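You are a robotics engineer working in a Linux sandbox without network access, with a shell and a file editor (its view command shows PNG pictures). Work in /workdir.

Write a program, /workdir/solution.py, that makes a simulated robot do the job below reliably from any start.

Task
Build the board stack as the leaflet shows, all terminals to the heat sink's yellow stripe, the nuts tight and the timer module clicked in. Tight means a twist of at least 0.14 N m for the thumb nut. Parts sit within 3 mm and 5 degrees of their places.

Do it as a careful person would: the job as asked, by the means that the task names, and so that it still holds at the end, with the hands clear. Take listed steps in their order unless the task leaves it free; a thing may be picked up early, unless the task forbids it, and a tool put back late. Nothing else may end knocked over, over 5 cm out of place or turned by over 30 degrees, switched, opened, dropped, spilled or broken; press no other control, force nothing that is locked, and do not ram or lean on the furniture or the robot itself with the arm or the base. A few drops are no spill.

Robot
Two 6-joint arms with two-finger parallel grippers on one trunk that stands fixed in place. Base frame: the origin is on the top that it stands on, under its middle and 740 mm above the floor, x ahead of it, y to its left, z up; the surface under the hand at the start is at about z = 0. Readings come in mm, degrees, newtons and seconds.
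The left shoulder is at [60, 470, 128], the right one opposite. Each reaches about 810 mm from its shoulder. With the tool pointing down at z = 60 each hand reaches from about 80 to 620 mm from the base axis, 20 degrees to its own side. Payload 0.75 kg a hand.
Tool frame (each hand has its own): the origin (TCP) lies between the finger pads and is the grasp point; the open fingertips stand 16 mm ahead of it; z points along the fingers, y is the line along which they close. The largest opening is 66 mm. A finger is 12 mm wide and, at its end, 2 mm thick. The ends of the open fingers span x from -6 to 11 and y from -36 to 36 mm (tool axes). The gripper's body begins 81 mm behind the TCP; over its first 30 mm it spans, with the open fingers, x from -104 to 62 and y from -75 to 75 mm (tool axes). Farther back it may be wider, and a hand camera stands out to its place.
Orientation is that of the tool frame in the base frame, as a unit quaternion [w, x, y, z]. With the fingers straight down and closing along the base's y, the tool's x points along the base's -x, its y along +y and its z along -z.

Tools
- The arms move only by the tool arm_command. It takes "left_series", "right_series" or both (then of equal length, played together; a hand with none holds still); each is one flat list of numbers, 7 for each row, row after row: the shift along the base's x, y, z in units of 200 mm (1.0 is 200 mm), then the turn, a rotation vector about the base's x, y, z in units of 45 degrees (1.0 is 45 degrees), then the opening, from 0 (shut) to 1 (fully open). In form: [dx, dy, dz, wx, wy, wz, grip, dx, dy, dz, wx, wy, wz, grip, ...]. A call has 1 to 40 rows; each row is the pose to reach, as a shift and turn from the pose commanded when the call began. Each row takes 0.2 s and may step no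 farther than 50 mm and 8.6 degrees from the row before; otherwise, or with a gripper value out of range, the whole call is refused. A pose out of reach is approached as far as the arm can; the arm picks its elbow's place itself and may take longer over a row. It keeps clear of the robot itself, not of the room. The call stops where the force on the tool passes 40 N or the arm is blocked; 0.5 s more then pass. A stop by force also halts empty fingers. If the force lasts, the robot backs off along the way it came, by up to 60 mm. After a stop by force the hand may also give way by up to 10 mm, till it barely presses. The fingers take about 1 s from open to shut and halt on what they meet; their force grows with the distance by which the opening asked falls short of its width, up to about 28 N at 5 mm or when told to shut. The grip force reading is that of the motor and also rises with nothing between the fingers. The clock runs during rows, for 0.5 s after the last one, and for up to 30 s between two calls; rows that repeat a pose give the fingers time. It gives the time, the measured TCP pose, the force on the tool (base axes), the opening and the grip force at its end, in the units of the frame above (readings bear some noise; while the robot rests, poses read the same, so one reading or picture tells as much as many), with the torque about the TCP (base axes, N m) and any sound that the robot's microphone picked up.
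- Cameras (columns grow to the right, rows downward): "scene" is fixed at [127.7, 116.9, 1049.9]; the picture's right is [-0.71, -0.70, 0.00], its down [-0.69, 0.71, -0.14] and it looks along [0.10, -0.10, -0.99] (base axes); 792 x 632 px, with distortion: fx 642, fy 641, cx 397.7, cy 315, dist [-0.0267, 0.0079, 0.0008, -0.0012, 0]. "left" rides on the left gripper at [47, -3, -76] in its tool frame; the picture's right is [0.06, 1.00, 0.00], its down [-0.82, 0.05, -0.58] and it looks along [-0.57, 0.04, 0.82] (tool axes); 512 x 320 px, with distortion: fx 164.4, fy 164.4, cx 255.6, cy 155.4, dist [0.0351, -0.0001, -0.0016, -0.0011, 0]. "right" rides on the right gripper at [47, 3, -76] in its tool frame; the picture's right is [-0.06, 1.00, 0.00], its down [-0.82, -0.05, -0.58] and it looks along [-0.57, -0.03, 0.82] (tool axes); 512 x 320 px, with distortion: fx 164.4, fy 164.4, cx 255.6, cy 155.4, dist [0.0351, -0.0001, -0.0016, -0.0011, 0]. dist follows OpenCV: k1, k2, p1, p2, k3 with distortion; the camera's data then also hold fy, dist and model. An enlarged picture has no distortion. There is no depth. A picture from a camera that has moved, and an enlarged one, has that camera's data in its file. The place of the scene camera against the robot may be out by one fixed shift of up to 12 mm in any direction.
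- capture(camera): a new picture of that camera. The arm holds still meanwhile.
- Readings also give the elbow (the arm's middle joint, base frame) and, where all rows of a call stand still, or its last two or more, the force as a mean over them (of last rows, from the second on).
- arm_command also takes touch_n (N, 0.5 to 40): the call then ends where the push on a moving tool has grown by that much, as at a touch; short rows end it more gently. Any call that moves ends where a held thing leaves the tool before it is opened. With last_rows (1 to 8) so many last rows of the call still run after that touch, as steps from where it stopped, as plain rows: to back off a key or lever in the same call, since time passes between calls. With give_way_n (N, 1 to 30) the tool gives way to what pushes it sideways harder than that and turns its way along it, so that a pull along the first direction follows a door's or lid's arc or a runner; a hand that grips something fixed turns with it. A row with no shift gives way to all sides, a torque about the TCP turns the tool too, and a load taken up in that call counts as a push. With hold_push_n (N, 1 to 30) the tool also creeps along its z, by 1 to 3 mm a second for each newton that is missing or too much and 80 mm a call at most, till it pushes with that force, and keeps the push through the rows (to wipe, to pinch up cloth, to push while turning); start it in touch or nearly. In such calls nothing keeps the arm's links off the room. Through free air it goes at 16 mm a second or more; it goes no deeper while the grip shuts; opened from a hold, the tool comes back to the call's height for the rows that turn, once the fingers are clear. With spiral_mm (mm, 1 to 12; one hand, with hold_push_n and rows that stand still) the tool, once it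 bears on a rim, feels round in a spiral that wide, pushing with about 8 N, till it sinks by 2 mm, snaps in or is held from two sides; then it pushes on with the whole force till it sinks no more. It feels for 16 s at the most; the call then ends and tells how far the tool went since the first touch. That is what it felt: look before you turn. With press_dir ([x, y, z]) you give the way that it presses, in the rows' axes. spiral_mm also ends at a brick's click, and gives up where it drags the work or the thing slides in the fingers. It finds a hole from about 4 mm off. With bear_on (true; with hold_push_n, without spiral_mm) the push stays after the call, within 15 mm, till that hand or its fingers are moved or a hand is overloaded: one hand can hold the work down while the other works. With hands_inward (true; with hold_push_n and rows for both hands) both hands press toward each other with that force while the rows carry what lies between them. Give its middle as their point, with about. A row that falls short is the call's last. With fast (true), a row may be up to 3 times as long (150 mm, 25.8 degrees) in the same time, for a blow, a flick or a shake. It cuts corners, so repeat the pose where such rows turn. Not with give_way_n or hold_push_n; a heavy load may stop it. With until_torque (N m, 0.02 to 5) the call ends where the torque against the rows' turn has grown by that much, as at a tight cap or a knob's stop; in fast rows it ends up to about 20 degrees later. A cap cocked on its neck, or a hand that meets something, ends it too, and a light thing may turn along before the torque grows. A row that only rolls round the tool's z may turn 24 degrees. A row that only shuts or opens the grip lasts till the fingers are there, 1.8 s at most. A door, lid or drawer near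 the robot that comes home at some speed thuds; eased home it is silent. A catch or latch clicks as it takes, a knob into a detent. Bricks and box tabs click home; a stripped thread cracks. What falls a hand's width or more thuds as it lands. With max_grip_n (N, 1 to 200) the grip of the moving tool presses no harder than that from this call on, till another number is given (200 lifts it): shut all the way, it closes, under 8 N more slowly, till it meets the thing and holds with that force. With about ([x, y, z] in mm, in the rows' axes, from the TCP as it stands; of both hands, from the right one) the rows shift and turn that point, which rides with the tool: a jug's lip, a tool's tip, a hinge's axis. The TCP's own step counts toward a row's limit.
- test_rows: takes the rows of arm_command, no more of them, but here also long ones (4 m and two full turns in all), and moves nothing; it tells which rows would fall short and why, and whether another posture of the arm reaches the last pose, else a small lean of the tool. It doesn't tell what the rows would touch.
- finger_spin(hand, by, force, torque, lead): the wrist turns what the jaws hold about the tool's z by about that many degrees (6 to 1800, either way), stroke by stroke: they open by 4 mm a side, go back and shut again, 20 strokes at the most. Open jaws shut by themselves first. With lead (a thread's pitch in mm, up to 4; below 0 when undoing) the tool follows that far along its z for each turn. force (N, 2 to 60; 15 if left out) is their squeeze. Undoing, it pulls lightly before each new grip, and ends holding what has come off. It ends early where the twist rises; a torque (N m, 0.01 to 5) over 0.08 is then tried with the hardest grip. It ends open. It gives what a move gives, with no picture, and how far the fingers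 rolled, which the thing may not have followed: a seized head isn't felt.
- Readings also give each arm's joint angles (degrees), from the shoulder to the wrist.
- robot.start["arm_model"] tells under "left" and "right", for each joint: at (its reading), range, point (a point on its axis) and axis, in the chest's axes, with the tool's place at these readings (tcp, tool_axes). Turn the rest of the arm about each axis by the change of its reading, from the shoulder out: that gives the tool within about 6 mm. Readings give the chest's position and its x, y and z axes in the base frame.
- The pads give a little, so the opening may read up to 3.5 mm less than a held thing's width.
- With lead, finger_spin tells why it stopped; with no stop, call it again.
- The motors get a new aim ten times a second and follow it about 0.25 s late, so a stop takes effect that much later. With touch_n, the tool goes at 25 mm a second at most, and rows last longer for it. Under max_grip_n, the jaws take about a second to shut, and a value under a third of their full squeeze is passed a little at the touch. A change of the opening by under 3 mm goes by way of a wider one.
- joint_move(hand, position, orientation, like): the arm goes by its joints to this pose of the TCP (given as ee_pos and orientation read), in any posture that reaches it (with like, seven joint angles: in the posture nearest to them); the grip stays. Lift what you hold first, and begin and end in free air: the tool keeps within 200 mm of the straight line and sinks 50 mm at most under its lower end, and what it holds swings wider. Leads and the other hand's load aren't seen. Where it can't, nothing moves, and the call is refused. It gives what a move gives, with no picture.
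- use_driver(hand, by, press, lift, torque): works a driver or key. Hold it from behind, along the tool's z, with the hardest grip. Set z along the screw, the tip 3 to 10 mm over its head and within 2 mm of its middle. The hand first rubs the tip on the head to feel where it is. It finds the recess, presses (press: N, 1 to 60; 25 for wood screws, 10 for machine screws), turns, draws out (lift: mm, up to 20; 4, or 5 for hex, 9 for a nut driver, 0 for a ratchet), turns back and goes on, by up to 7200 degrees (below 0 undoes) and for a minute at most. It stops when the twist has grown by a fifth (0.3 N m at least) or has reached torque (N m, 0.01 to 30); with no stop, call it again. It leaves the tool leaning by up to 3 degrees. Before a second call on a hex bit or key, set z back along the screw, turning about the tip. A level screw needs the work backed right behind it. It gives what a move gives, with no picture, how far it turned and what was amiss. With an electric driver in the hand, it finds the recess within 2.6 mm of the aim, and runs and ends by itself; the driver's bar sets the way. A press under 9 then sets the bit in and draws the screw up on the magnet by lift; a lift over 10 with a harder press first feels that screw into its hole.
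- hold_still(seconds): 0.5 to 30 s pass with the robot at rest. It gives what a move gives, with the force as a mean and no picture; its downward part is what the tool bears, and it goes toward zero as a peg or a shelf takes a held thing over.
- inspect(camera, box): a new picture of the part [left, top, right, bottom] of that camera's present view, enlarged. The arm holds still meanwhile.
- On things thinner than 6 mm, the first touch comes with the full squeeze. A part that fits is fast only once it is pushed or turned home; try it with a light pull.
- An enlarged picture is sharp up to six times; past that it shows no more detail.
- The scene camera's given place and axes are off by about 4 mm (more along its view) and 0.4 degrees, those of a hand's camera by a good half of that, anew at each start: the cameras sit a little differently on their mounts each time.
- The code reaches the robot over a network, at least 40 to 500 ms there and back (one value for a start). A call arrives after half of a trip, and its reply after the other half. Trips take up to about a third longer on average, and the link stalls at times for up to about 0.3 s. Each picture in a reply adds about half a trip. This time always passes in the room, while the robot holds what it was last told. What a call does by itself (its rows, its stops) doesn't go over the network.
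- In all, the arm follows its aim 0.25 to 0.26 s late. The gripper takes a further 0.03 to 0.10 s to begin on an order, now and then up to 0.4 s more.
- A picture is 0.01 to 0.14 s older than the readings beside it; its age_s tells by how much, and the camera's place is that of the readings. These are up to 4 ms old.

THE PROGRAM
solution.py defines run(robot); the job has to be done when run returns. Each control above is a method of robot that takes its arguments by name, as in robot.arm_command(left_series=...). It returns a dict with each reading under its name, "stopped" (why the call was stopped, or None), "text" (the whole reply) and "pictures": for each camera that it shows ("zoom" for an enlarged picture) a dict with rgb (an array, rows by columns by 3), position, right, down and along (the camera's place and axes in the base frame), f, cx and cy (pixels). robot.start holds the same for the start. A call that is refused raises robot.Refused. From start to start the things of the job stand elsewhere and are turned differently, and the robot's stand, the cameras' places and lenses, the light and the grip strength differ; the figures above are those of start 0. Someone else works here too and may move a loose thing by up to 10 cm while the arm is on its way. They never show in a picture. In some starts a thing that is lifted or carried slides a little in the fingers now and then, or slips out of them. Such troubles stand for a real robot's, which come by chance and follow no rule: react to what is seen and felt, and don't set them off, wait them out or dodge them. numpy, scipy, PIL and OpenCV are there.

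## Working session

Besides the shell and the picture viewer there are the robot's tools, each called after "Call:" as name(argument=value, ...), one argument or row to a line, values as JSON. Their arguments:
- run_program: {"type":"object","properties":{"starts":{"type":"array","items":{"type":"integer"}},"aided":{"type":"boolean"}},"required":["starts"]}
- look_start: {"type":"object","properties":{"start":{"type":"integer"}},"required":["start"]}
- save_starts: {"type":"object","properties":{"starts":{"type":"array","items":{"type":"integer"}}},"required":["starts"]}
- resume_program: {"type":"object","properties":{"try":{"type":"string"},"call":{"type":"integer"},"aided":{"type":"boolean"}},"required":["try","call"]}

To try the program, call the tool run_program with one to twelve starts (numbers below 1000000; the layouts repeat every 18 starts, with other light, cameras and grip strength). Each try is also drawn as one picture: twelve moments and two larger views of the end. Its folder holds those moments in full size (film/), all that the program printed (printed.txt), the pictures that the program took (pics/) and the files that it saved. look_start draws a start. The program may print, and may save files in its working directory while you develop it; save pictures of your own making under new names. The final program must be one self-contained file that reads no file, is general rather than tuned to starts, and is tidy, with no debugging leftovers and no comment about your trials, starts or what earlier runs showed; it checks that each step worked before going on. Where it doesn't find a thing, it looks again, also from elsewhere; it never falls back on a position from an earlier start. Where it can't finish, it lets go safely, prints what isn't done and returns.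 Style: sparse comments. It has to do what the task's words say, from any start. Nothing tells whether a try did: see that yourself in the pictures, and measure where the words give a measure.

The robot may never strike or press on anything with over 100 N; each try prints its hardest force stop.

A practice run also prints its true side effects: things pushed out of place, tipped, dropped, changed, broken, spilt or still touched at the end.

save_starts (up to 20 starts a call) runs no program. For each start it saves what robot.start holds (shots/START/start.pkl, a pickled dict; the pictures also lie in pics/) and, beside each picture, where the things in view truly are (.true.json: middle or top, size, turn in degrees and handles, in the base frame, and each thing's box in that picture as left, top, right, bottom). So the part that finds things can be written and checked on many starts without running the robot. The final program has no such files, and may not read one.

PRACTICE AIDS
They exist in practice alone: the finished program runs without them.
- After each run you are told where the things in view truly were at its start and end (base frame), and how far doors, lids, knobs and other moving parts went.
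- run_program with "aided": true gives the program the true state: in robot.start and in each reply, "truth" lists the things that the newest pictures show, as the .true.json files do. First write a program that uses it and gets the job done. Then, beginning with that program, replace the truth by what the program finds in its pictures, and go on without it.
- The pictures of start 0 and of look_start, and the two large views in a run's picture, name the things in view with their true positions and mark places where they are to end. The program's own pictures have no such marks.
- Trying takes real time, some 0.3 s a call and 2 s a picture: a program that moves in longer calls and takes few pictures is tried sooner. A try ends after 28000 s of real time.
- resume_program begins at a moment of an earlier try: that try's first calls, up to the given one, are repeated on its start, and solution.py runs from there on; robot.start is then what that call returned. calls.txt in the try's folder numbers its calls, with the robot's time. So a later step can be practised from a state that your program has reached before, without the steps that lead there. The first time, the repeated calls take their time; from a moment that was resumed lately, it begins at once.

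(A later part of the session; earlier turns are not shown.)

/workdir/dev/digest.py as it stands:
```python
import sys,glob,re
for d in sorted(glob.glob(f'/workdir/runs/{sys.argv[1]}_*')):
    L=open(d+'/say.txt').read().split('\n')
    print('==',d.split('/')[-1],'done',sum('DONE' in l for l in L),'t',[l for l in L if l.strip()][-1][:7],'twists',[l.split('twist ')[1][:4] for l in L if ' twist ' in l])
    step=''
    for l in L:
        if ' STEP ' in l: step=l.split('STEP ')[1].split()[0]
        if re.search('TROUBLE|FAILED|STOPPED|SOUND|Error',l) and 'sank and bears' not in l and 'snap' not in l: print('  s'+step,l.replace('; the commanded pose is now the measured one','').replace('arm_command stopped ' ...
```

```bash
cd /workdir; python3 dev/digest.py 018
```

```text
== 018_start0 done 0 t TypeErr twists []
  s TypeError: Arm.anchor() takes 2 positional arguments but 3 were given
== 018_start10 done 0 t TypeErr twists []
  s TypeError: Arm.anchor() takes 2 positional arguments but 3 were given
== 018_start11 done 0 t TypeErr twists []
  s TypeError: Arm.anchor() takes 2 positional arguments but 3 were given
== 018_start13 done 0 t TypeErr twists []
  s TypeError: Arm.anchor() takes 2 positional arguments but 3 were given
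== 018_start14 done 0 t TypeErr twists []
  s TypeError: Arm.anchor() takes 2 positional arguments but 3 were given
== 018_start2 done 0 t TypeErr twists []
  s TypeError: Arm.anchor() takes 2 positional arguments but 3 were given
== 018_start3 done 0 t TypeErr twists []
  s TypeError: Arm.anchor() takes 2 positional arguments but 3 were given
== 018_start4 done 0 t TypeErr twists []
  s TypeError: Arm.anchor() takes 2 positional arguments but 3 were given
== 018_start5 done 0 t TypeErr twists []
  s TypeError: Arm.anchor() takes 2 positional arguments but 3 were given
== 018_start6 done 0 t TypeErr twists []
  s TypeError: Arm.anchor() takes 2 positional arguments but 3 were given
== 018_start8 done 0 t TypeErr twists []
  s TypeError: Arm.anchor() takes 2 positional arguments but 3 were given
== 018_start9 done 0 t TypeErr twists []
  s TypeError: Arm.anchor() takes 2 positional arguments but 3 were given
```

```bash
cd /workdir; ls; wc -l src/*.py; cat src/60_job.py
```

```text
__pycache__
build.sh
dev
mont.py
pics
runs
shots
solution.py
src
start0
tmp
  109 src/10_math.py
   98 src/20_shape.py
  187 src/25_parts.py
  144 src/30_view.py
  242 src/35_spot.py
   42 src/40_kin.py
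  207 src/45_arm.py
  210 src/50_world.py
  517 src/60_job.py
 1756 total
# ---------------------------------------------------------------- the job

class Job:
    LOOKOUTS = ((330, 50, 330, 0, 10), (270, 95, 320, 0, 5), (300, 15, 330, 0, 15), (440, 62, 260, 0, 20),
                (400, 35, 260, 0, 20), (370, 80, 230, 0, 15))

    def __init__(self, robot):
        self.robot = robot
        self.arms = [Arm(robot, hand) for hand in HANDS]
        self.world = self.planner = self.busy = None
        self.clicked = False

    # ------------------------------------------------------------ getting about

    def move(self, arm, goal, opening=None):
        opening = arm.opening if opening is None else opening
        qs = self.world.route(arm, goal, opening)
        steps = [offset(arm.chain.tool(a), arm.chain.tool(b)) for a, b in zip(qs[1:], qs)]
        s = np.cumsum([0] + [max(norm(x[:3]), 260 * norm(x[3:]), 0.01) for x in steps])
        at = s[-1] * (1 - np.cos(np.linspace(0, np.pi, int(s[-1] / (32 if arm.held else 60)) + 4)[1:])) / 2
        rows = arm.leading(np.array([np.interp(at, s, q) for q in qs.T]).T)
        if arm.play(rows, opening, fast=True):
            raise Trouble("the arm was stopped: " + arm.reply["stopped"])
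        arm.anchor(qs[-1], 0.3)

    def park(self, arm):
        self.move(arm, self.lookout(arm, 250, 12, 210))

    def clear_away(self):
        if self.busy:
            self.park(self.busy)
        self.busy = None

    def travel(self, arm, goal, opening=None):
        """Moves the arm to goal, with the other one out of its way."""
        if self.busy is not arm:
            self.clear_away()
        self.busy = arm
        self.move(arm, goal, opening)

    @staticmethod
    def raised(arm, by):
        return arm.within_reach(shifted(arm.T, by * EZ))

    @staticmethod
    def lookout(arm, radius, inward, z, roll=0, lean=0):
        """A tool pose at radius from the shoulder, swung from straight ahead towards the middle."""
        R = turn(EZ, -SIDE[arm.hand] * inward)
        return pose(arm.chain.shoulder * (1, 1, 0) + R @ (radius, 0, z), R @ turn(EY, -lean) @ turn(EZ, roll) @ DOWN)

    # ------------------------------------------------------------ looking

    def scene_colours(self, picture):
        view = View(picture, camera_pose(picture))
        return Colours(view, table_colour([view]))

    def prepare(self):
        pictures = {name: straightened(picture) for name, picture in self.robot.start["pictures"].items()}
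        seen, first = [self.scene_colours(pictures["scene"])], [arm.q for arm in self.arms]
        for arm in self.arms:
            view = View(pictures[arm.hand], arm.T @ arm.mount, arm.blockers())
            arm.table = table_colour([view])
            seen.append(Colours(view, arm.table))
        fit = next(filter(None, map(find_sink, seen)), None)
        if not fit:
            raise Trouble("the heat sink was not found")
        sink = pose((*fit.T[:2, 3], 0), turn(EZ, heading(fit.T[:3, 0])))
        self.world = World(sink, [arm.chain.shoulder for arm in self.arms])
        self.world.leaflet = pose(sink[:3, 3] + 120 * EX, turn(EY, LEAFLET_LEAN))
        self.planner = Planner(self.world, self.arms)
        self.busy = self.arms[1]
        for arm in self.arms:
            if not arm.find_fingers():
                self.park(arm)
                arm.find_fingers()
            self.calibrate(arm)
        self.clear_away()
        seen = [self.scene_view()] + [Colours(View(pictures[arm.hand], T @ arm.mount, [(fingers_shape(FULL_OPENING), T, 1)]), arm.table)
                                      for arm, T in ((a, a.model.tool(q)) for a, q in zip(self.arms, first))]
        self.world.leaflet = find_leaflet(seen, sink)
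        self.world.take_in(seen[0])

    def scene_view(self):
        """The scene camera's view, lined up with the heat sink."""
        colours, world = self.scene_colours(straightened(self.robot.capture(camera="scene")["pictures"]["scene"])), self.world
        view = colours.view
        fit = Fit([view], SINK, world.sink, (8, 8, 8, 0.3, 0.3, 0.3), 4, view.slide(SINK, world.sink, 16))
        if fit.share > 0.5:
            view.T = shifted(view.T, world.sink[:3, 3] - fit.T[:3, 3])
        return colours

    def look_round(self, arm, p, reach):
        """Looks at the table within reach of p; gives the view's colours and the parts that it shows."""
        fixed = [(shape, T, 0.5) for shape, T, _ in self.world.fixed()[:2]]
        ring = [p + turn(EZ, a) @ (reach, 0, 0) for a in range(0, 360, 30)]
        colours = Colours(arm.look(ring, fixed), arm.table)
        return colours, self.world.take_in(colours)

    def search(self):
        """Looks over the table, from above and then from each lookout; pauses after each look."""
        self.clear_away()
        self.world.take_in(self.scene_view())
        yield
        for arm, place in itertools.product(self.arms, self.LOOKOUTS):
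            try:
                self.travel(arm, self.lookout(arm, *place), FULL_OPENING)
            except Trouble:
                continue
            eye = (arm.T @ arm.mount)[:3, 3]
            for across in (-0.6, 0.6, 0):
                ray = arm.T[:3, :3] @ (-0.2, across, 1)
                self.look_round(arm, eye - ray * eye[2] / ray[2], 0.42 * eye[2])
            yield

    def examine(self, arm, part, reach):
        """Fits the part's pose; where it has gone, gives the part of its kind that turned up nearby."""
        world, kind = self.world, part.kind
        colours, shown = self.look_round(arm, part.p, kind.radius + reach)
        fit = refit(colours.view, kind, part.T, 3, 2 if kind.is_board else 0.4) if part.fitted else None
        if not fit or fit.share < 0.75:
            other = fit_part(colours, kind, part.T)
            fit = other if not fit or other and other.share > fit.share + 0.08 else fit
        if fit and fit.share > (0.55 if part in shown else 0.7):
            part.T, part.fitted = fit.T, True
            world.parts = [p for p in world.parts if p is part or p.fitted
                           or kind.shape.depth(apply(inv(part.T), [p.p]))[0] > 5]
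            return colours
        world.parts.remove(part)
        world.mistakes.append((kind, part.p))
        if part not in shown:
            self.move(arm, self.raised(arm, part.p[2] + 150 - arm.T[2, 3]), FULL_OPENING)
            self.look_round(arm, part.p, 130)
        raise Mistake(f"the {kind.name} was not where it was expected")

    def sight_sink(self, arm, doubt):
        """Looks at the heat sink, which may seem doubt mm off, and learns from it where the hand is."""
        world = self.world
        arm.note(self.robot.hold_still(seconds=0.5))
        view = arm.look(apply(world.sink, np.vstack([around((0, 0, 0), (100 + doubt, 55 + doubt, 0)),
                                                     around((0, 0, STUD_TOP), (66 + doubt, 25 + doubt, 0))])),
                        [(world.stack, world.sink, 1.5)])
        spread = [doubt] * 3 + [doubt / 6] * 3
        fit = Fit([view], SINK, world.sink, spread, 1 + doubt / 6, view.slide(SINK, world.sink, doubt))
        fit = Fit([view], SINK, world.sink, np.multiply(spread, 5), 1 + doubt / 20, fit.T)
        if fit.share < 0.65 and doubt > 10:
            fit = find_sink(Colours(view, arm.table)) or fit
        if fit.share > 0.55 and fit.count > 60:
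            arm.model.learn(arm.q, fit, world.sink)
            return True
        return False

    def calibrate(self, arm):
        side, centre, sightings = SIDE[arm.hand], self.world.sink[:3, 3], 0
        for eye, roll in (((-40, 90, 300), 0), ((-50, 30, 250), -100), ((-20, 60, 270), 70), ((-60, 270, 330), 0)):
            eye = centre + np.multiply(eye, (1, side, 1))
            R = turn(EZ, side * roll + heading(centre - arm.chain.shoulder) * (roll != 0)) @ DOWN
            R = rot(0.7 * rotvec(swing(R @ unit((-0.15, 0, 1)), unit(centre - eye)))) @ R
            self.travel(arm, arm.within_reach(pose(eye - R @ arm.mount[:3, 3], R)))
            sightings += self.sight_sink(arm, (30, 20, 12, 12)[sightings])
        if sightings < 2:
            raise Trouble("the heat sink was not made out from the hand")

    # ------------------------------------------------------------ picking up

    def choose(self, kind, goal):
        """The loose part of this kind that is handiest for the goal."""
        def cost(part):
            far = [[max(norm((p - arm.chain.shoulder)[:2]) - 470, 0) / 45 for p in (part.p, goal[:3, 3])]
                   for arm in self.arms]
            return self.world.doubt(part) + min(np.square(far).sum(1).min(), 14) + 6 * (part.T[2, 2] < 0.8)

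        for _ in itertools.chain([None], self.search()):
            if any(p.kind is kind and self.world.doubt(p) - 8 * p.failures < 20 for p in self.world.parts):
                break
        parts = [p for p in self.world.parts if p.kind is kind]
        if not parts:
            raise Lost(f"no {kind.name} was found")
        return min(parts, key=cost)

    def plan(self, part, goal, colours=None):
        def clutter(tool, gap):
            if not colours:
                return 0
            tips = [(FINGERTIP[0] + x, side * (gap / 2 + y), FINGERTIP[2]) for x in (-6, 0, 6) for y in (-2, 3) for side in (-1, 1)]
            X = apply(tool, tips)
            return np.nansum(colours.share(colours.dark, X) * np.clip((17 - X[:, 2]) / 8, 0, 1)) / 3

        return self.planner.best(part, goal, clutter)

    def pick_up(self, part, goal):
        """Takes the part with a hold that suits its goal, or else a stop on the way there."""
        kind, move = part.kind, self.plan(part, goal)
        for _ in range(3):
            arm = move.arm
            self.travel(arm, arm.within_reach(shifted(move.pick, (75 if kind.is_board else 55) * unit(EZ - move.pick[:3, 2]))), FULL_OPENING)
            colours = self.examine(arm, part, 38)
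            move = self.plan(part, goal, colours)
            if move.arm is arm:
                break
        if move.cost > 90:
            raise Trouble(f"the {kind.name} cannot be reached")
        opening, T = min(move.width + kind.room, FULL_OPENING), part.T
        way = T[:3, 2] if kind.is_board else EZ
        arm = move.arm
        self.travel(arm, shifted(move.pick, 27 * way), opening)
        arm.settle(shifted(move.pick, 25 * way))
        self.examine(arm, part, 12)
        if norm(part.p - T[:3, 3]) > 8 or abs(part.T[:3, 2] @ T[:3, 2]) < 0.97:
            raise Mistake(f"the {kind.name} has moved")
        pick = shifted(move.pick, part.p - T[:3, 3]) if kind.is_round else part.T @ inv(T) @ move.pick
        arm.descend(shifted(pick, way))
        if arm.reach(pick, (1.5, 2.5, 2.5) if kind is NUT else (2.2, 2.2, 2.8)) > 2:
            raise Trouble(f"the fingers did not get round the {kind.name}")
        arm.grip(0)
        if not -4.5 < arm.gap - move.width < (12 if kind.is_board else 2.5):
            raise Trouble(f"the fingers missed the {kind.name}")
        self.world.parts.remove(part)
        part.home, part.T = part.T, inv(arm.T) @ part.T
        part.T[1, 3] -= apply(part.T, kind.grip)[1]
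        arm.held = part
        arm.glide(self.raised(arm, 45))
        return move

    def check_hold(self, arm):
        """Measures how the part sits in the fingers."""
        part, kind = arm.held, arm.held.kind
        view = arm.look(apply(arm.T @ part.T, kind.hull * (1 + 7 / kind.radius)))
        view.blockers = [view.blockers[0], (SINK, self.world.sink, 0.5)]
        pivot, fits = pose(apply(part.T, kind.grip)), []
        for doubt, swings in ((3, (0, -4, 4)), (8, (0, -10, 10, -20, 20, -32, 32))):
            fits += [refit(view, kind, arm.T @ pivot @ pose(R=turn(EY, a)) @ inv(pivot) @ part.T, doubt) for a in swings]
            fit = max(fits, key=lambda f: f.count * f.share * (1.05 if f is fits[0] else 1))
            if fit.share > 0.75:
                break
        if fit.share < 0.55:
            raise Trouble(f"the {kind.name} does not sit right in the fingers")
        part.T = inv(arm.T) @ fit.T

    def let_go(self, arm, room, height):
        arm.held = None
        arm.grip(min(arm.gap + room, FULL_OPENING))
        arm.glide(shifted(arm.T, (height - arm.T[2, 3]) * EZ), 20)

    def set_down(self, arm, rest):
        """Lays the held part down in the given pose, to take it anew."""
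        part = arm.held
        self.travel(arm, arm.within_reach(shifted(rest, 30 * EZ) @ inv(part.T)))
        with contextlib.suppress(Trouble):
            self.check_hold(arm)
        arm.line_up(shifted(rest, 12 * EZ) @ inv(part.T), 2)
        arm.glide(shifted(rest, -EZ) @ inv(part.T), 4)
        part.T = arm.T @ part.T
        self.let_go(arm, 14, arm.T[2, 3] + 35)
        self.world.parts.append(part)

    @staticmethod
    def on_table(kind, T):
        """The pose in which a part rests on the table that is nearest to T."""
        R = T[:3, :3]
        if kind.is_round and abs(R[2, 2]) < 0.7:
            R = swing(R[:, 2], unit(R[:, 2] * (1, 1, 0))) @ R
        else:
            up = R[:, np.abs(R[2]).argmax()]
            R = swing(up * np.sign(up[2]), EZ) @ R
        return pose((*T[:2, 3], -(kind.hull @ R[2]).min()), R)

    # ------------------------------------------------------------ building

    def pinpoint(self, arm, kind, goal):
        """The goal, corrected by a close look at the socket or at a stud."""
        if kind is TIMER:
            board = goal @ inv(TIMER_SEAT)
            fit = refit(arm.look(apply(board, BLUE.hull * 1.05), [(SINK, self.world.sink, 0)]), BLUE, board, 2)
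            return fit.T @ TIMER_SEAT if fit.share > 0.6 else goal
        tips = apply(self.world.sink, [(x, y, STUD_TOP) for x, y in STUDS]) if kind.is_board else [(*goal[:2, 3], STUD_TOP)]
        view = arm.look(np.vstack([around(tip, 9) for tip in tips]))
        fits = [Fit([view], STUD_TIP, pose(tip), (2, 2, 0.1, 0.1, 0.1, 0.1), 0.5, view.slide(STUD_TIP, pose(tip), 3))
                for tip in tips]
        shifts = [fit.T[:3, 3] - tip for fit, tip in zip(fits, tips) if fit.share > 0.68 and fit.count > 30]
        return shifted(goal, np.median(shifts, 0)) if shifts else goal

    def approaches(self, arm, tool, goal, entry):
        """Try after try, brings the held part to rest just over its way in, entry mm over its goal,
        and gives the tool's pose with the part at the goal."""
        part, kind = arm.held, arm.held.kind
        over = arm.within_reach(shifted(tool, (entry + (42 if kind is NUT else 32)) * EZ))
        self.travel(arm, over)
        for attempt, aside in enumerate((0, 0, EX, -EX, EY, -EY)):
            self.check_hold(arm)
            place = self.pinpoint(arm, kind, goal) if attempt or kind in (NUT, TIMER) else goal
            if kind.is_round:
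                R = tool[:3, :3] @ part.T[:3, :3]
                place = pose(place[:3, 3], swing(R[:, 2] * np.sign(R[2, 2]), EZ) @ R)
            end = shifted(place, aside) @ inv(part.T)
            arm.line_up(shifted(end, (entry + 9) * EZ), 0.9 if kind is SPACER else 0.65)
            yield end
            arm.glide(over)
        raise Trouble(f"the {kind.name} would not go on")

    def stack_up(self, arm, tool, goal):
        part = arm.held
        entry = STUD_TOP + part.kind.foot - goal[2, 3]
        for end in self.approaches(arm, tool, goal, entry):
            arm.glide(shifted(end, (entry - 8) * EZ), 4)
            if arm.T[2, 3] < end[2, 3] + entry - 4:
                arm.glide(shifted(end, EZ), 10)
                if part.kind.is_board:
                    return
                self.check_hold(arm)
                if norm(offset(arm.T @ part.T, goal)[:3] * (1, 1, 0.2)) < 3.5:
                    return

    def start_nut(self, arm, tool, goal):
        """Sets the nut on its stud and turns it, bearing on it, till the thread draws it down."""
        part, q = arm.held, arm.model.angles(tool)
        q[5] = arm.chain.limits[5, 0] + np.radians(30)
        entry = STUD_TOP + NUT.foot - goal[2, 3]
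        for end in self.approaches(arm, arm.model.tool(q), goal, entry):
            if not -2.5 < part.p[0] < 3.5 or angle(part.T[:3, 2], -EZ) > 6:
                raise Trouble("the thumb nut sits askew in the fingers")
            arm.glide(shifted(end, (entry - 3.5) * EZ), 4)
            before = arm.T[2, 3]
            arm.spin(300)
            if before + end[2, 3] + entry - 2 * arm.T[2, 3] > 2.2:
                self.check_hold(arm)
                if norm(offset(arm.T @ part.T, goal)[:2]) < 4:
                    return
            arm.spin(-320)

    def tighten(self, goal):
        """Runs a started nut down with light strokes that keep off the board's fittings, then twists it tight."""
        sink = self.world.sink
        arm = min(self.arms, key=lambda a: norm(a.chain.shoulder - goal[:3, 3]))
        outward = sink[:3, 0] * np.sign(apply(inv(sink), goal[:3, 3])[0])
        R = np.c_[outward, np.cross(-EZ, outward), -EZ] @ turn(EZ, STROKE / 2)
        self.travel(arm, pose(goal[:3, 3] + 44 * EZ, R), LOOSE_GRIP + 8)
        nut = self.confirm(arm, NUT, goal, (6, 0))
        work = pose((*nut[:2, 3], goal[2, 3] + 17) - 1.7 * outward, R)
        arm.settle(shifted(work, 20 * EZ))
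        arm.descend(work)
        arm.settle(work)
        turns, twist = (nut[2, 3] - goal[2, 3]) / PITCH, 0
        for count, grip in [(4, LIGHT_GRIP)] * int(turns - 0.7) + [(1, FIRM_GRIP)] * 14:
            if arm.miss(work, (2.2, 2.2, 3)) > 1:
                arm.grip(LOOSE_GRIP + 4)
                arm.reach(work, (1.3, 1.3, 2.2))
            angles = np.linspace(0, -STROKE, 5)
            stopped = arm.roll(count * ([(a, LOOSE_GRIP) for a in angles] + [(a, grip) for a in angles[::-1]]), fast=True)
            if arm.gap < grip + 0.7:
                raise Trouble("the fingers lost the thumb nut")
            if stopped or arm.torque > (0.13 if grip == FIRM_GRIP else 0.1):
                twist = self.twist(arm, work)
                if twist > TIGHT:
                    break
        self.let_go(arm, 8, goal[2, 3] + 44)
        self.confirm(arm, NUT, goal)
        if twist <= TIGHT:
            raise Trouble("the thumb nut is not tight")

    @staticmethod
    def twist(arm, work):
        """Turns the nut with the firmest grip; gives the twist that it took, less the wrist's friction."""
        arm.grip(LOOSE_GRIP)
        arm.reach(work, (2.2, 2.2, 3))
        arm.spin(-STROKE / 2 - 18)
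        arm.grip(0)
        readings = []
        for _ in range(6):
            arm.spin(6)
            readings.append(arm.torque)
        arm.roll([(a, LOOSE_GRIP) for a in (0, 0, 0, 14, STROKE / 2 - 18)])
        return np.mean(sorted(readings)[3:]) - 0.05

    def plug_in(self, arm, tool, goal):
        for end in self.approaches(arm, tool, goal, 6):
            arm.sounds.clear()
            arm.glide(shifted(end, EZ), 3)
            arm.roll([(0, 0)] * 5, hold_push_n=20, spiral_mm=3)
            self.clicked = "snap" in str(arm.sounds) or "click" in str(arm.sounds)
            if self.clicked:
                return
            self.check_hold(arm)
            if norm(offset(arm.T @ arm.held.T, goal)[:3]) < 4.8:
                return

    def press_home(self, goal):
        """Presses on the timer with shut fingers, unless it has clicked already."""
        if self.clicked:
            return
        arm = self.busy
        tool = pose(apply(goal, TIMER.top * EZ), swing(arm.T[:3, 2], -EZ) @ arm.T[:3, :3]) @ pose(-FINGERTIP)
        self.travel(arm, shifted(tool, 25 * EZ), 8)
        arm.line_up(shifted(tool, 15 * EZ), 1.5)
        arm.sounds.clear()
        arm.glide(tool, 4)
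        arm.roll([(0, 8)] * 15, hold_push_n=28)
        self.clicked = "snap" in str(arm.sounds) or "click" in str(arm.sounds)
        arm.glide(shifted(tool, 25 * EZ))
        arm.grip(40)
        if self.confirm(arm, TIMER, goal)[2, 3] > goal[2, 3] + 1 and not self.clicked:
            raise Trouble("the timer module has not clicked in")

    def confirm(self, arm, kind, goal, rises=(0,)):
        """The pose of the part at its goal, or risen from it by so much."""
        world = self.world
        view = arm.look(apply(goal, kind.hull * (1 + 12 / kind.radius)), [(SINK, world.sink, 0), (world.stack, world.sink, -0.5)])
        fit = max((refit(view, kind, shifted(goal, rise * EZ), 2) for rise in rises), key=lambda f: f.share)
        x, y, z = fit.T[:3, 3] - goal[:3, 3]
        if fit.share < (0.6 if kind.is_round else 0.5) or np.hypot(x, y) > 4 or not -3 < z < max(rises) + 2.5:
            raise Trouble(f"the {kind.name} is not in its place")
        return fit.T

    def in_place(self, move, kind, goal):
        """Looks whether the part sits at its goal, from where the hand is and then from higher up."""
        for height in (0, 50, 70):
            with contextlib.suppress(Trouble):
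                if height:
                    self.travel(move.arm, move.arm.within_reach(shifted(move.put, (STUD_TOP + height - move.put[2, 3]) * EZ)),
                                FULL_OPENING)
                self.confirm(move.arm, kind, goal, {NUT: (6,), TIMER: (0, 3)}.get(kind, (0,)))
                return True
        return False

    def fetch(self, kind, goal):
        """Gets a loose part of this kind to the goal."""
        part, move = self.choose(kind, goal), None
        try:
            for _ in range(4):
                move = self.pick_up(part, goal)
                if not move.stopover:
                    break
                self.set_down(move.arm, self.on_table(kind, move.put @ part.T))
            else:
                raise Trouble(f"the {kind.name} cannot be brought to its place")
            {NUT: self.start_nut, TIMER: self.plug_in}.get(kind, self.stack_up)(move.arm, move.put, goal)
            self.let_go(move.arm, 12, max(STUD_TOP, move.arm.T[2, 3]) + 34)
        except Slip:
            self.let_go(self.busy, FULL_OPENING, max(self.busy.T[2, 3], STUD_TOP + 34))
            if not move or norm((move.arm.T - move.put)[:2, 3]) > 10:
                raise
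        except Trouble:
            part.failures += 1
            raise
        if not self.in_place(move, kind, goal):
            raise Slip(f"the {kind.name} is not in its place")

    def recover(self, trouble):
        """Frees the hand and lifts it; after a slip, looks where the part has gone."""
        arm = self.busy
        if arm is None or isinstance(trouble, Mistake):
            return
        over_stack = SINK.depth(apply(inv(self.world.sink), [arm.T[:3, 3] * (1, 1, 0)]))[0] <= 0
        height = max(arm.T[2, 3] + 10, STUD_TOP + 45 if over_stack else 70)
        if arm.held:
            arm.glide(shifted(arm.T, (height - arm.T[2, 3]) * EZ))
            self.set_down(arm, arm.held.home)
        elif isinstance(trouble, Slip):
            below = arm.T[:3, 3] * (1, 1, 0)
            self.move(arm, self.raised(arm, 200 - arm.T[2, 3]), FULL_OPENING)
            arm.note(self.robot.hold_still(seconds=2))
            self.look_round(arm, below, 170)
        else:
            self.let_go(arm, 12, height)

    def persist(self, step, *arguments):
        """Does the step, and again after a trouble, a few times."""
        troubles, last = 0, None
        while True:
            try:
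                if last:
                    self.recover(last)
                return step(*arguments)
            except Trouble as trouble:
                troubles, last = troubles + (0.25 if isinstance(trouble, Mistake) else 1), trouble
                if troubles > 5:
                    raise

    def install(self, kind, at):
        goal = self.world.sink @ pose(at)
        self.persist(self.fetch, kind, goal)
        self.world.stack.include(kind.shape, at)
        if kind in (NUT, TIMER):
            self.persist(self.tighten if kind is NUT else self.press_home, goal)
        else:
            self.sight_sink(self.busy, 4)

    def withdraw(self, finished):
        """Lays down what is held and takes the hands away."""
        for _ in range(3):
            with contextlib.suppress(Trouble, self.robot.Refused):
                if not finished:
                    self.recover(None)
                return self.clear_away()


def steps():
    """The leaflet's steps: each part's kind and its place on the heat sink."""
    z = STANDOFF_TOP
    for board, small in ((TAN, SPACER), (GREEN, SPACER), (BLUE, NUT)):
        z += PCB
        yield board, (0, 0, z)
        for x, y in STUDS:
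            yield small, (x, y, z + small.foot)
        z += SPACER_LENGTH * (small is SPACER)
    yield TIMER, (0, SOCKET_Y, z + TIMER_SEAT[2, 3])


def run(robot):
    job, todo = Job(robot), list(steps())
    try:
        job.prepare()
        while todo:
            job.install(*todo[0])
            del todo[0]
    except (Trouble, Lost, robot.Refused) as reason:
        print(f"Stopped, as {reason}. Not done: {', '.join(kind.name for kind, _ in todo)}.")
    job.withdraw(not todo)
```

```bash
cd /workdir; cat src/45_arm.py
```

```text
class Calibration:
    """Where the tool truly is at given joint readings: an offset at each joint, one at the
    arm's stand and one at the tool, learnt from sightings of the heat sink."""

    SPREAD = np.r_[np.radians([1, 0.5, 0.5, 3, 3, 2]), 14, 14, 3, np.radians([0.5] * 3), 1, 1, 2, np.radians([0.5] * 3)]
    NOISE = np.r_[[0.3] * 3, np.radians([0.1] * 3)]

    def __init__(self, chain):
        self.chain, self.x, self.sightings = chain, np.zeros(18), []
        self.stand, self.tip = self.ends(self.x)

    def ends(self, x):
        return nudged(pose(self.chain.shoulder), x[6:12]) @ pose(-self.chain.shoulder), nudged(pose(), x[12:])

    def tool(self, q, x=None):
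        stand, tip = (self.stand, self.tip) if x is None else self.ends(x)
        return stand @ self.chain.tool(q + (self.x if x is None else x)[:6]) @ tip

    def angles(self, T):
        return self.chain.angles(inv(self.stand) @ T @ inv(self.tip)) - self.x[:6]

    def learn(self, q, fit, sink):
        believed = self.tool(q)
        lever = np.eye(6)
        lever[:3, 3:] = np.cross(np.eye(3), believed[:3, 3] - fit.T[:3, 3]).T
        weight = np.linalg.inv(lever @ np.linalg.solve(fit.info, lever.T) + np.diag(self.NOISE ** 2))
        slope = np.array([offset(self.tool(q, self.x + d), believed) for d in np.diag(self.SPREAD) / 100]).T * 100
        self.sightings.append((q, sink @ inv(fit.T) @ believed, slope, weight))
        for step in range(3):
            A, b = np.eye(18), -self.x / self.SPREAD
            for at, T, J, W in self.sightings:
                miss = offset(T, self.tool(at))
                W = W / (1 + miss @ W @ miss / 40 * (step > 0))
                A, b = A + J.T @ W @ J, b + J.T @ W @ miss
            self.x = self.x + np.linalg.solve(A, b) * self.SPREAD
            self.stand, self.tip = self.ends(self.x)


class Arm:
    """One arm with its camera. Poses are true ones; the joints' sag and friction are allowed for."""

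    FRICTION = np.radians([0.22, 1.2, 0.6, 0.25, 0.35, 0.3])
    SHAKE = np.outer(np.linspace(2.0, 0.6, 8) * (-1) ** np.arange(1, 9), FRICTION * [1, 1, -1, 1, 1, 1])

    def __init__(self, robot, hand):
        self.robot, self.hand = robot, hand
        self.chain = Chain(robot.start, hand)
        self.model = Calibration(self.chain)
        self.opening, self.held, self.table, self.sounds = FULL_OPENING, None, None, []
        self.note(robot.start)
        self.sent = self.command(self.q)
        self.stated_mount = self.mount = inv(self.chain.tool(self.q)) @ camera_pose(robot.start["pictures"][hand])
        self.lens = straightened(robot.start["pictures"][hand])
        self.slack, self.unsure = 0.75 * self.FRICTION, 0.6

    @property
    def T(self):
        return self.model.tool(self.q)

    def note(self, reply):
        w, x, y, z = reply[self.hand + "_orientation"]
        self.q = self.chain.angles(pose(reply[self.hand + "_ee_pos"], Rotation.from_quat([x, y, z, w]).as_matrix()))
        self.gap, self.torque, self.reply = reply[self.hand + "_finger_gap"], reply[self.hand + "_ft_torque"][2], reply
        self.sounds.append(reply.get("heard"))

    def strain(self, T):
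        """How awkward the pose is for the arm; infinite out of reach."""
        q = self.model.angles(T)
        room = np.degrees(np.minimum(q - self.chain.limits[:, 0], self.chain.limits[:, 1] - q))
        _, _, elbow, twist, wrist, _ = np.degrees(q)
        if room.min() < 4 or room[5] < 12 or elbow < 22 or wrist < 15 or abs(twist) > 100:
            return np.inf
        return (max(58 - elbow, 0) / 12) ** 2 + (max(40 - wrist, 0) / 12) ** 2 + (twist / 70) ** 2

    def within_reach(self, T):
        """T, drawn towards the shoulder where the arm would be stretched."""
        inward = unit((self.chain.shoulder - T[:3, 3]) * (1, 1, 0))
        for _ in range(60):
            if self.model.angles(T)[2] < np.radians(32):
                T = shifted(T, 4 * inward)
        return T

    def command(self, q):
        """The pose to ask for, so that the arm sags to these angles."""
        upper, fore = np.sin([q[1], q[1] + q[2]]) * (1.27 if self.held and self.held.kind.is_board else 1)
        return self.chain.tool(q - np.radians([0, 0.37 * upper + 0.85 * fore, 0.55 * fore, 0, 0, 0]))

    def play(self, qs, opening=None, **options):
        """Sends the joint angles as rows; tells why the call stopped, if it did."""
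        openings = np.broadcast_to(self.opening if opening is None else opening, len(qs))
        rows, last = [], np.zeros(6)
        for q, gap in zip(qs, openings):
            x = offset(self.command(q), self.sent)
            if norm(x[3:] - last[3:]) > np.pi:
                x[3:] -= 2 * np.pi * unit(x[3:])
            parts = max(norm(x[:3] - last[:3]) / 49, norm(x[3:] - last[3:]) / 0.148) / (3 if options.get("fast") else 1)
            rows += [np.r_[row, gap] for row in np.linspace(last, x, int(parts) + 2)[1:]]
            last = x
        return self.send(rows, **options)

    def send(self, rows, **options):
        series = np.array(rows) / [*[200] * 3, *[np.pi / 4] * 3, FULL_OPENING]
        self.note(self.robot.arm_command(**{self.hand + "_series": series.ravel().tolist()}, **options))
        self.opening = rows[-1][6]
        self.sent = nudged(self.sent, rows[-1][:6])
        if self.reply["stopped"] or "hold_push_n" in options:
            self.sent, self.unsure = self.command(self.q), 1.5
        if self.held and (self.gap < min(self.held.kind.widths) - 6 or "left the tool" in str(self.reply["stopped"])):
            part, self.held = self.held, None
            raise Slip(f"the {part.kind.name} slipped out of the fingers")
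        return self.reply["stopped"]

    def anchor(self, expected):
        """Corrects the pose believed to be commanded, as the joints rest off the expected angles."""
        trust = self.unsure / (1 + self.unsure)
        self.sent = self.chain.tool(self.chain.angles(self.sent) + trust * (self.q - expected))
        self.unsure = trust + 0.015

    def leading(self, qs):
        """The angles moved ahead, each joint's way, by the play that friction gives it."""
        steps = np.diff([self.q, *qs], axis=0)
        lead, out = np.zeros(6), []
        for q, step in zip(qs, steps):
            lead = np.clip(lead + step / np.radians(0.06), -1, 1)
            out.append(q + lead * self.slack)
        return out

    def line(self, goal, step):
        x = offset(goal, self.T)
        n = int(max(norm(x[:3]), 200 * norm(x[3:])) / step) + 1
        return [self.model.angles(nudged(self.T, x * k)) for k in np.linspace(0, 1, min(n, 30) + 1)[1:]]

    def glide(self, goal, step=15, opening=None, **options):
        """Goes straight to goal, by step mm a row."""
        qs = self.leading(self.line(goal, step))
        return self.play([*qs, qs[-1]], opening, **options)

    def descend(self, goal):
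        """Glides down through free air from a settled pose, and learns the joints' play from where it ends."""
        q = self.model.angles(goal)
        way = np.sign(q - self.q) * (np.abs(q - self.q) > np.radians(0.4))
        self.glide(goal, 8)
        self.slack = np.clip(self.slack - 0.2 * way * (self.q - q), 0.3 * self.FRICTION, 1.3 * self.FRICTION)

    def settle(self, goal, miss=lambda: 0, tries=4):
        """Shakes the friction out of the joints till the tool rests at goal, with miss() under 1."""
        q = self.model.angles(goal)
        for _ in range(tries):
            if self.play([*self.line(goal, 30)[:-1], *(q + self.SHAKE), q]):
                raise Trouble("the arm was stopped: " + self.reply["stopped"])
            self.anchor(q)
            if miss() < 1:
                break

    def miss(self, goal, within, axes=None):
        """How far the tool is from goal, as a share of what is allowed along each of its axes."""
        return norm(offset(self.T, goal)[:3] @ (goal[:3, :3] if axes is None else axes) / within)

    def reach(self, goal, within):
        """Settles at goal unless the tool is near enough; tells the miss."""
        if self.miss(goal, within) > 1:
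            self.settle(goal, lambda: self.miss(goal, within))
        return self.miss(goal, within)

    def line_up(self, goal, within):
        """Settles at goal before a descent, which will not mend a miss across the arm's plane."""
        self.settle(goal, lambda: self.miss(goal, (4, within, 10), rot(EZ * self.q[0])))

    def grip(self, opening):
        self.send([np.r_[np.zeros(6), opening]])

    def roll(self, plan, **options):
        """Rolls the tool about its own axis, by rows of angle and opening."""
        return self.send([np.r_[0, 0, 0, self.sent[:3, 2] * np.radians(a), opening] for a, opening in plan], **options)

    def spin(self, by):
        return self.roll([(a, self.opening) for a in np.linspace(0, by, int(abs(by) / 23) + 2)[1:]])

    def blockers(self):
        hidden = [(fingers_shape(self.gap), self.T, 0.3)]
        return hidden + ([(self.held.kind.shape, self.T @ self.held.T, 2)] if self.held else [])

    def look(self, points, blockers=()):
        """An enlarged view that takes in the points."""
        uv = View.pixels(self.lens, self.T @ self.mount, points)
        size = np.array(self.lens["rgb"].shape[1::-1])
        low, high = np.clip(uv.min(0), 0, size), np.clip(uv.max(0), 0, size)
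        span = size * np.clip(((high - low) / size).max(), 1 / 6, 1)
        corner = np.clip((low + high - span) / 2, 0, size - span)
        reply = self.robot.inspect(camera=self.hand, box=[int(v) for v in (*corner, *(corner + span))])
        picture = reply["pictures"]["zoom"]
        self.sounds.append(reply.get("heard"))
        self.q = self.chain.angles(camera_pose(picture) @ inv(self.stated_mount))
        return View(picture, self.T @ self.mount, [*self.blockers(), *blockers])

    def find_fingers(self):
        """Corrects the camera's place on the hand by where it sees the fingertips."""
        shape = fingertips_shape(self.gap)
        view = self.look(apply(self.T, around(FINGERTIP, (12, self.gap / 2 + 16, 8))))
        view.blockers = []
        starts = [view.slide(shape, shifted(self.T, d * view.T[:3, 2]), 7) for d in (0, -4, 4, -8, 8, -12, 12)]
        fit = max((Fit([view], shape, self.T, (8, 8, 8, 0.02, 0.02, 0.02), 2, T) for T in starts), key=lambda f: f.share)
        if fit.share > 0.65:
            self.mount = inv(fit.T) @ view.T
        return fit.share > 0.65
```

```bash
cd /workdir; cat src/50_world.py
```

```text
# ---------------------------------------------------------------- the workplace

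class World:
    """What is known of the table: the fixed things, the stack so far and the loose parts."""

    def __init__(self, sink, shoulders):
        self.sink, self.stack, self.leaflet = sink, Shape(), None
        self.stands = Shape()
        self.stands.cylinder(0, 0, 0, 75, 57)
        self.stands.cylinder(-10, 0, 75, 600, 45)
        for x, y, _ in shoulders:
            self.stands.cylinder(x, y, 0, 22, 100)
            self.stands.cylinder(x, y, 22, 200, 66)
        self.parts, self.mistakes = [], []
        self.bare = np.zeros(len(TABLE), bool)

    def fixed(self):
        """Shapes with their poses and the distance to keep from them."""
        return [(SINK, self.sink, 2), (self.stack, self.sink, 2), (LEAFLET, self.leaflet, 14), (self.stands, pose(), 10)]

    def possible(self, view, X):
        """Whether something seen at these points can be a loose part."""
        hidden = [shape.hides(apply(inv(T), X), apply(inv(T), view.T[:3, 3]), 0) for shape, T, _ in self.fixed()]
        return ~np.any(hidden, 0) & ((X[:, :2] > TABLE[0, :2]) & (X[:, :2] < TABLE[-1, :2])).all(1)

    def take_in(self, colours):
        """Brings the loose parts up to date with a view; gives those that it shows."""
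        view, shown = colours.view, []
        bare = colours.share(colours.bare, TABLE)
        self.bare = np.where(np.isnan(bare), self.bare, bare == 1)
        for new in colours.parts(lambda X: self.possible(view, X)):
            same = [p for p in self.parts if p.kind is new.kind and p not in shown]
            apart = [norm(view.at_height(view.project(new.p), p.p[2]) - p.p) for p in same]
            if same and min(apart) < (45 if new.kind.is_board else 18):
                old = same[np.argmin(apart)]
                if not old.fitted or min(apart) > (16 if new.kind.is_board else 6):
                    old.T, old.fitted = new.T, False
                new = old
            elif not any(p.kind.radius > new.kind.radius + 3 and p.hides(new.p, view) for p in self.parts):
                self.parts.append(new)
            else:
                continue
            shown.append(new)
        return shown

    def doubt(self, part):
        wrong = sum(kind is part.kind and norm((p - part.p)[:2]) < 15 for kind, p in self.mistakes)
        return 8 * part.failures + (0 if part.fitted else 1 + 20 * wrong)

    def gaps(self, balls, but=None):
        """How far the balls are from each thing nearby, with the distance wanted."""
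        near = [p for p in self.parts if p is not but
                and (norm(balls[:, :3] - p.p, axis=1) - balls[:, 3]).min() < p.kind.radius + 20]
        things = self.fixed() + [(p.kind.shape, p.T, 5) for p in near]
        gaps = [((shape.depth(apply(inv(T), balls[:, :3])) - balls[:, 3]).min(), wanted) for shape, T, wanted in things]
        bulky = balls[:, 3] > 12
        return np.array(gaps + [((balls[bulky, 2] - balls[bulky, 3]).min(), 22)])

    def crowding(self, T, gap, but=None):
        """A cost for the gripper being near other things."""
        balls = gripper_balls(round(gap))
        have, wanted = self.gaps(np.c_[apply(T, balls[:, :3]), balls[:, 3]], but).T
        return (6 * np.clip(1 - have / wanted, 0, 1) ** 2 + 6 * np.maximum(-have, 0)).sum()

    def route(self, arm, goal, opening):
        """Joint angles along an arc to goal that keeps clear of everything known."""
        balls = gripper_balls(round(max(arm.gap, opening)))
        if arm.held:
            balls = np.vstack([balls, np.c_[apply(arm.held.T, arm.held.kind.hull), np.zeros(len(arm.held.kind.hull))]])

        def room(T):
            X = apply(T, balls[:, :3])
            return min(self.gaps(np.c_[X, balls[:, 3]])[:, 0].min(), X[:, 2].min() - 30)

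        start, q = arm.T, arm.model.angles(goal)
        distance = norm(goal[:3, 3] - start[:3, 3])
        length = max(distance, 230 * np.abs(q - arm.q).max())
        s = np.linspace(0, 1, int(length / 22) + 4)
        turns = [arm.model.tool(arm.q + k * (q - arm.q))[:3, :3] for k in s]
        needed = np.minimum(22, np.minimum(room(start) + 0.3 * distance * s, room(goal) + 0.3 * distance * (1 - s)) - 2)
        line = start[:3, 3] + np.outer(s, goal[:3, 3] - start[:3, 3])
        inward = unit((arm.chain.shoulder - line) * (1, 1, 0))
        best = -np.inf, None
        bulges = itertools.product((0, 30, 60, 100, 150), (0, 40, 100, 180), (0, 50, 110))
        for rise, pull, ahead in sorted(bulges, key=norm):
            X = line + (rise * EZ + pull * inward + ahead * EX) * np.sqrt(4 * s * (1 - s))[:, None]
            path = [pose(p, R) for p, R in zip(X, turns)]
            qs = np.array([arm.model.angles(T) for T in path])
            if np.abs(np.diff(qs, axis=0)).max() > 0.8 or qs[1:, 2].min() < 0.3 or qs[:, 2].max() > arm.chain.limits[2, 1]:
                continue
            spare = min(room(T) - least for T, least in zip(path, needed))
            if spare > best[0]:
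                best = spare, qs
            if spare >= 0:
                break
        if best[0] < -14:
            raise Trouble("there is no free way for the arm")
        return best[1]

    def free_spots(self, reach):
        """Places on the table with nothing within reach mm."""
        columns = len(np.unique(TABLE[:, 0]))
        bare = cv2.medianBlur(self.bare.reshape(-1, columns).astype(np.uint8), 3)
        clear = cv2.distanceTransform(np.pad(bare, 1), cv2.DIST_L2, 3)[1:-1, 1:-1] * CELL > reach
        X = TABLE.reshape(-1, columns, 3)[::4, ::4][clear[::4, ::4]]
        for shape, T in [f[:2] for f in self.fixed()] + [(p.kind.shape, p.T) for p in self.parts]:
            X = X[shape.depth(apply(inv(T), X)) > reach]
        return X[X[:, 0] > 20]


def grasp(kind, T, spin, lean):
    """The tool's pose on a part at T: spun about the part's axis, leaning about the line of closing."""
    R = T[:3, :3] @ turn(EZ, spin) @ turn(EY, lean) @ DOWN
    pads = np.array([1.2 if kind is NUT and lean == 0 else 2.5, 0, FINGERTIP[2] - 5])
    point = kind.grip * (1, 1, np.cos(np.radians(lean))) if kind is SPACER else kind.grip
    tool = pose(apply(T, point) - R @ pads, R)
    floor = apply(T, kind.hull)[:, 2].min() + 2
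    return shifted(tool, EZ * max(floor - apply(tool, around(FINGERTIP, (5, 0, 0)))[:, 2].min(), 0))


def equivalent_poses(kind, T):
    """The poses that a part at T cannot be told from; a round part lying down gets a level y axis."""
    if kind.is_round and abs(T[2, 2]) < 0.8:
        y = unit(np.cross(EZ, T[:3, 2]))
        T = pose(T[:3, 3], np.c_[np.cross(y, T[:3, 2]), y, T[:3, 2]])
    return [T, T @ pose(R=turn(EY, 180))] if kind is SPACER else [T]


class Move:
    """A way to carry a part: the arm and its tool's pose at either end."""

    def __init__(self, cost=np.inf, arm=None, pick=None, put=None, width=0):
        self.cost, self.arm, self.pick, self.put, self.width = cost, arm, pick, put, width
        self.stopover = False


class Planner:
    def __init__(self, world, arms):
        self.world, self.arms = world, arms

    def holds(self, arm, kind, T, lean, rise, but=None):
        """For each spin with which the arm can hold a part at T and lift it by rise: cost, spin, tool pose."""
        found = []
        for spin in kind.spins:
            tool = grasp(kind, T, spin, lean)
            if tool[2, 2] < -0.4 and abs(tool[2, 1]) < (0.2 if kind.is_round else 0.5):
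                high = shifted(tool, rise * EZ)
                found.append((max(arm.strain(tool), arm.strain(high)), spin, tool, high))
        gap = min(kind.widths[1] + kind.room, FULL_OPENING)
        return [(cost + self.world.crowding(tool, gap, but) + self.world.crowding(high, gap, but) / 2, spin, tool)
                for cost, spin, tool, high in found if cost < np.inf]

    def direct(self, part, T, goal, clutter=lambda tool, gap: 0):
        """The best way to bring the part from T to goal in one grasp."""
        kind, best = part.kind, Move()
        on_stack = goal[2, 3] > SINK_TOP
        rise = max(STUD_TOP + kind.foot - goal[2, 3], 6) + 8 if on_stack else 20
        tilts = [angle(P[:3, 2], EZ) for P in (T, goal)]
        middle = 45 * round(sum(min(t, 180 - t) if kind is SPACER else t for t in tilts) / 90)
        leans = [middle + d for d in ((0, 10, -10, 20, -20) if middle else (0, 10, 20, 30))]
        if kind is NUT and on_stack:
            leans = [0]
        for lean, sign, arm in itertools.product(leans, (1, -1), self.arms):
            base = ((lean - middle) / 16) ** 2
            if base + 1 >= best.cost or (lean, sign) == (0, -1):
                continue
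            picks = [hold for P in equivalent_poses(kind, T) for hold in self.holds(arm, kind, P, sign * lean, 30, part)]
            puts = self.holds(arm, kind, goal, sign * lean, rise, part) if picks else []
            rolls = [arm.model.angles(tool)[5] for _, _, tool in puts]
            for first, spin, pick in picks:
                width, roll = kind.width(turn(EZ, spin)[:, 1]), arm.model.angles(pick)[5]
                first += base + clutter(pick, width + kind.room) + 0.4 * abs(roll - arm.q[5])
                for (second, end_spin, put), end_roll in zip(puts, rolls):
                    cost = first + second + 0.3 * abs(end_roll - roll)
                    if cost < best.cost and (kind.is_round or spin == end_spin):
                        best = Move(cost, arm, pick, put, width)
        return best

    def stopovers(self, part, goal):
        """Poses on free spots of the table that bring the part nearer to its goal, or more upright."""
        kind, spots = part.kind, self.world.free_spots(part.kind.radius + 24)
        shoulders = [min((arm.chain.shoulder for arm in self.arms), key=lambda s: norm(s - p)) for p in (part.p, goal[:3, 3])]
        giver, taker = (norm((spots - s)[:, :2], axis=1) for s in shoulders)
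        cost = (np.maximum(giver - 480, 0) / 70) ** 2 + (np.maximum(np.abs(taker - 410) - 50, 0) / 40) ** 2
        for shape, T, _ in self.world.fixed():
            cost += (np.maximum(110 - shape.depth(apply(inv(T), spots + 20 * EZ)), 0) / 50) ** 2
        if part.T[2, 2] < -0.7 and kind is not SPACER:
            R, yaws = turn(EY, 90), range(0, 360, 30)
        else:
            R, yaws = np.eye(3), [0] if kind.is_round else range(0, 360, 45)
        for _ in range(3):
            if np.isfinite(cost).any():
                spot = spots[cost.argmin()]
                cost[norm(spots - spot, axis=1) < 70] = np.inf
                yield from (pose(spot - EZ * (kind.hull @ R[2]).min(), turn(EZ, yaw) @ R) for yaw in yaws)

    def best(self, part, goal, clutter):
        best = self.direct(part, part.T, goal, clutter)
        for stop in self.stopovers(part, goal) if best.cost > 16 else ():
            move = self.direct(part, part.T, stop, clutter)
            if move.cost + 10 < best.cost:
                onward = goal if stop[2, 2] > 0.7 else pose((*stop[:2, 3], part.kind.foot))
                move.cost += 10 + self.direct(part, stop, onward).cost
                move.stopover = True
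                best = min(best, move, key=lambda m: m.cost)
        if not best.arm:
            raise Trouble(f"the {part.kind.name} is out of reach")
        return best
```

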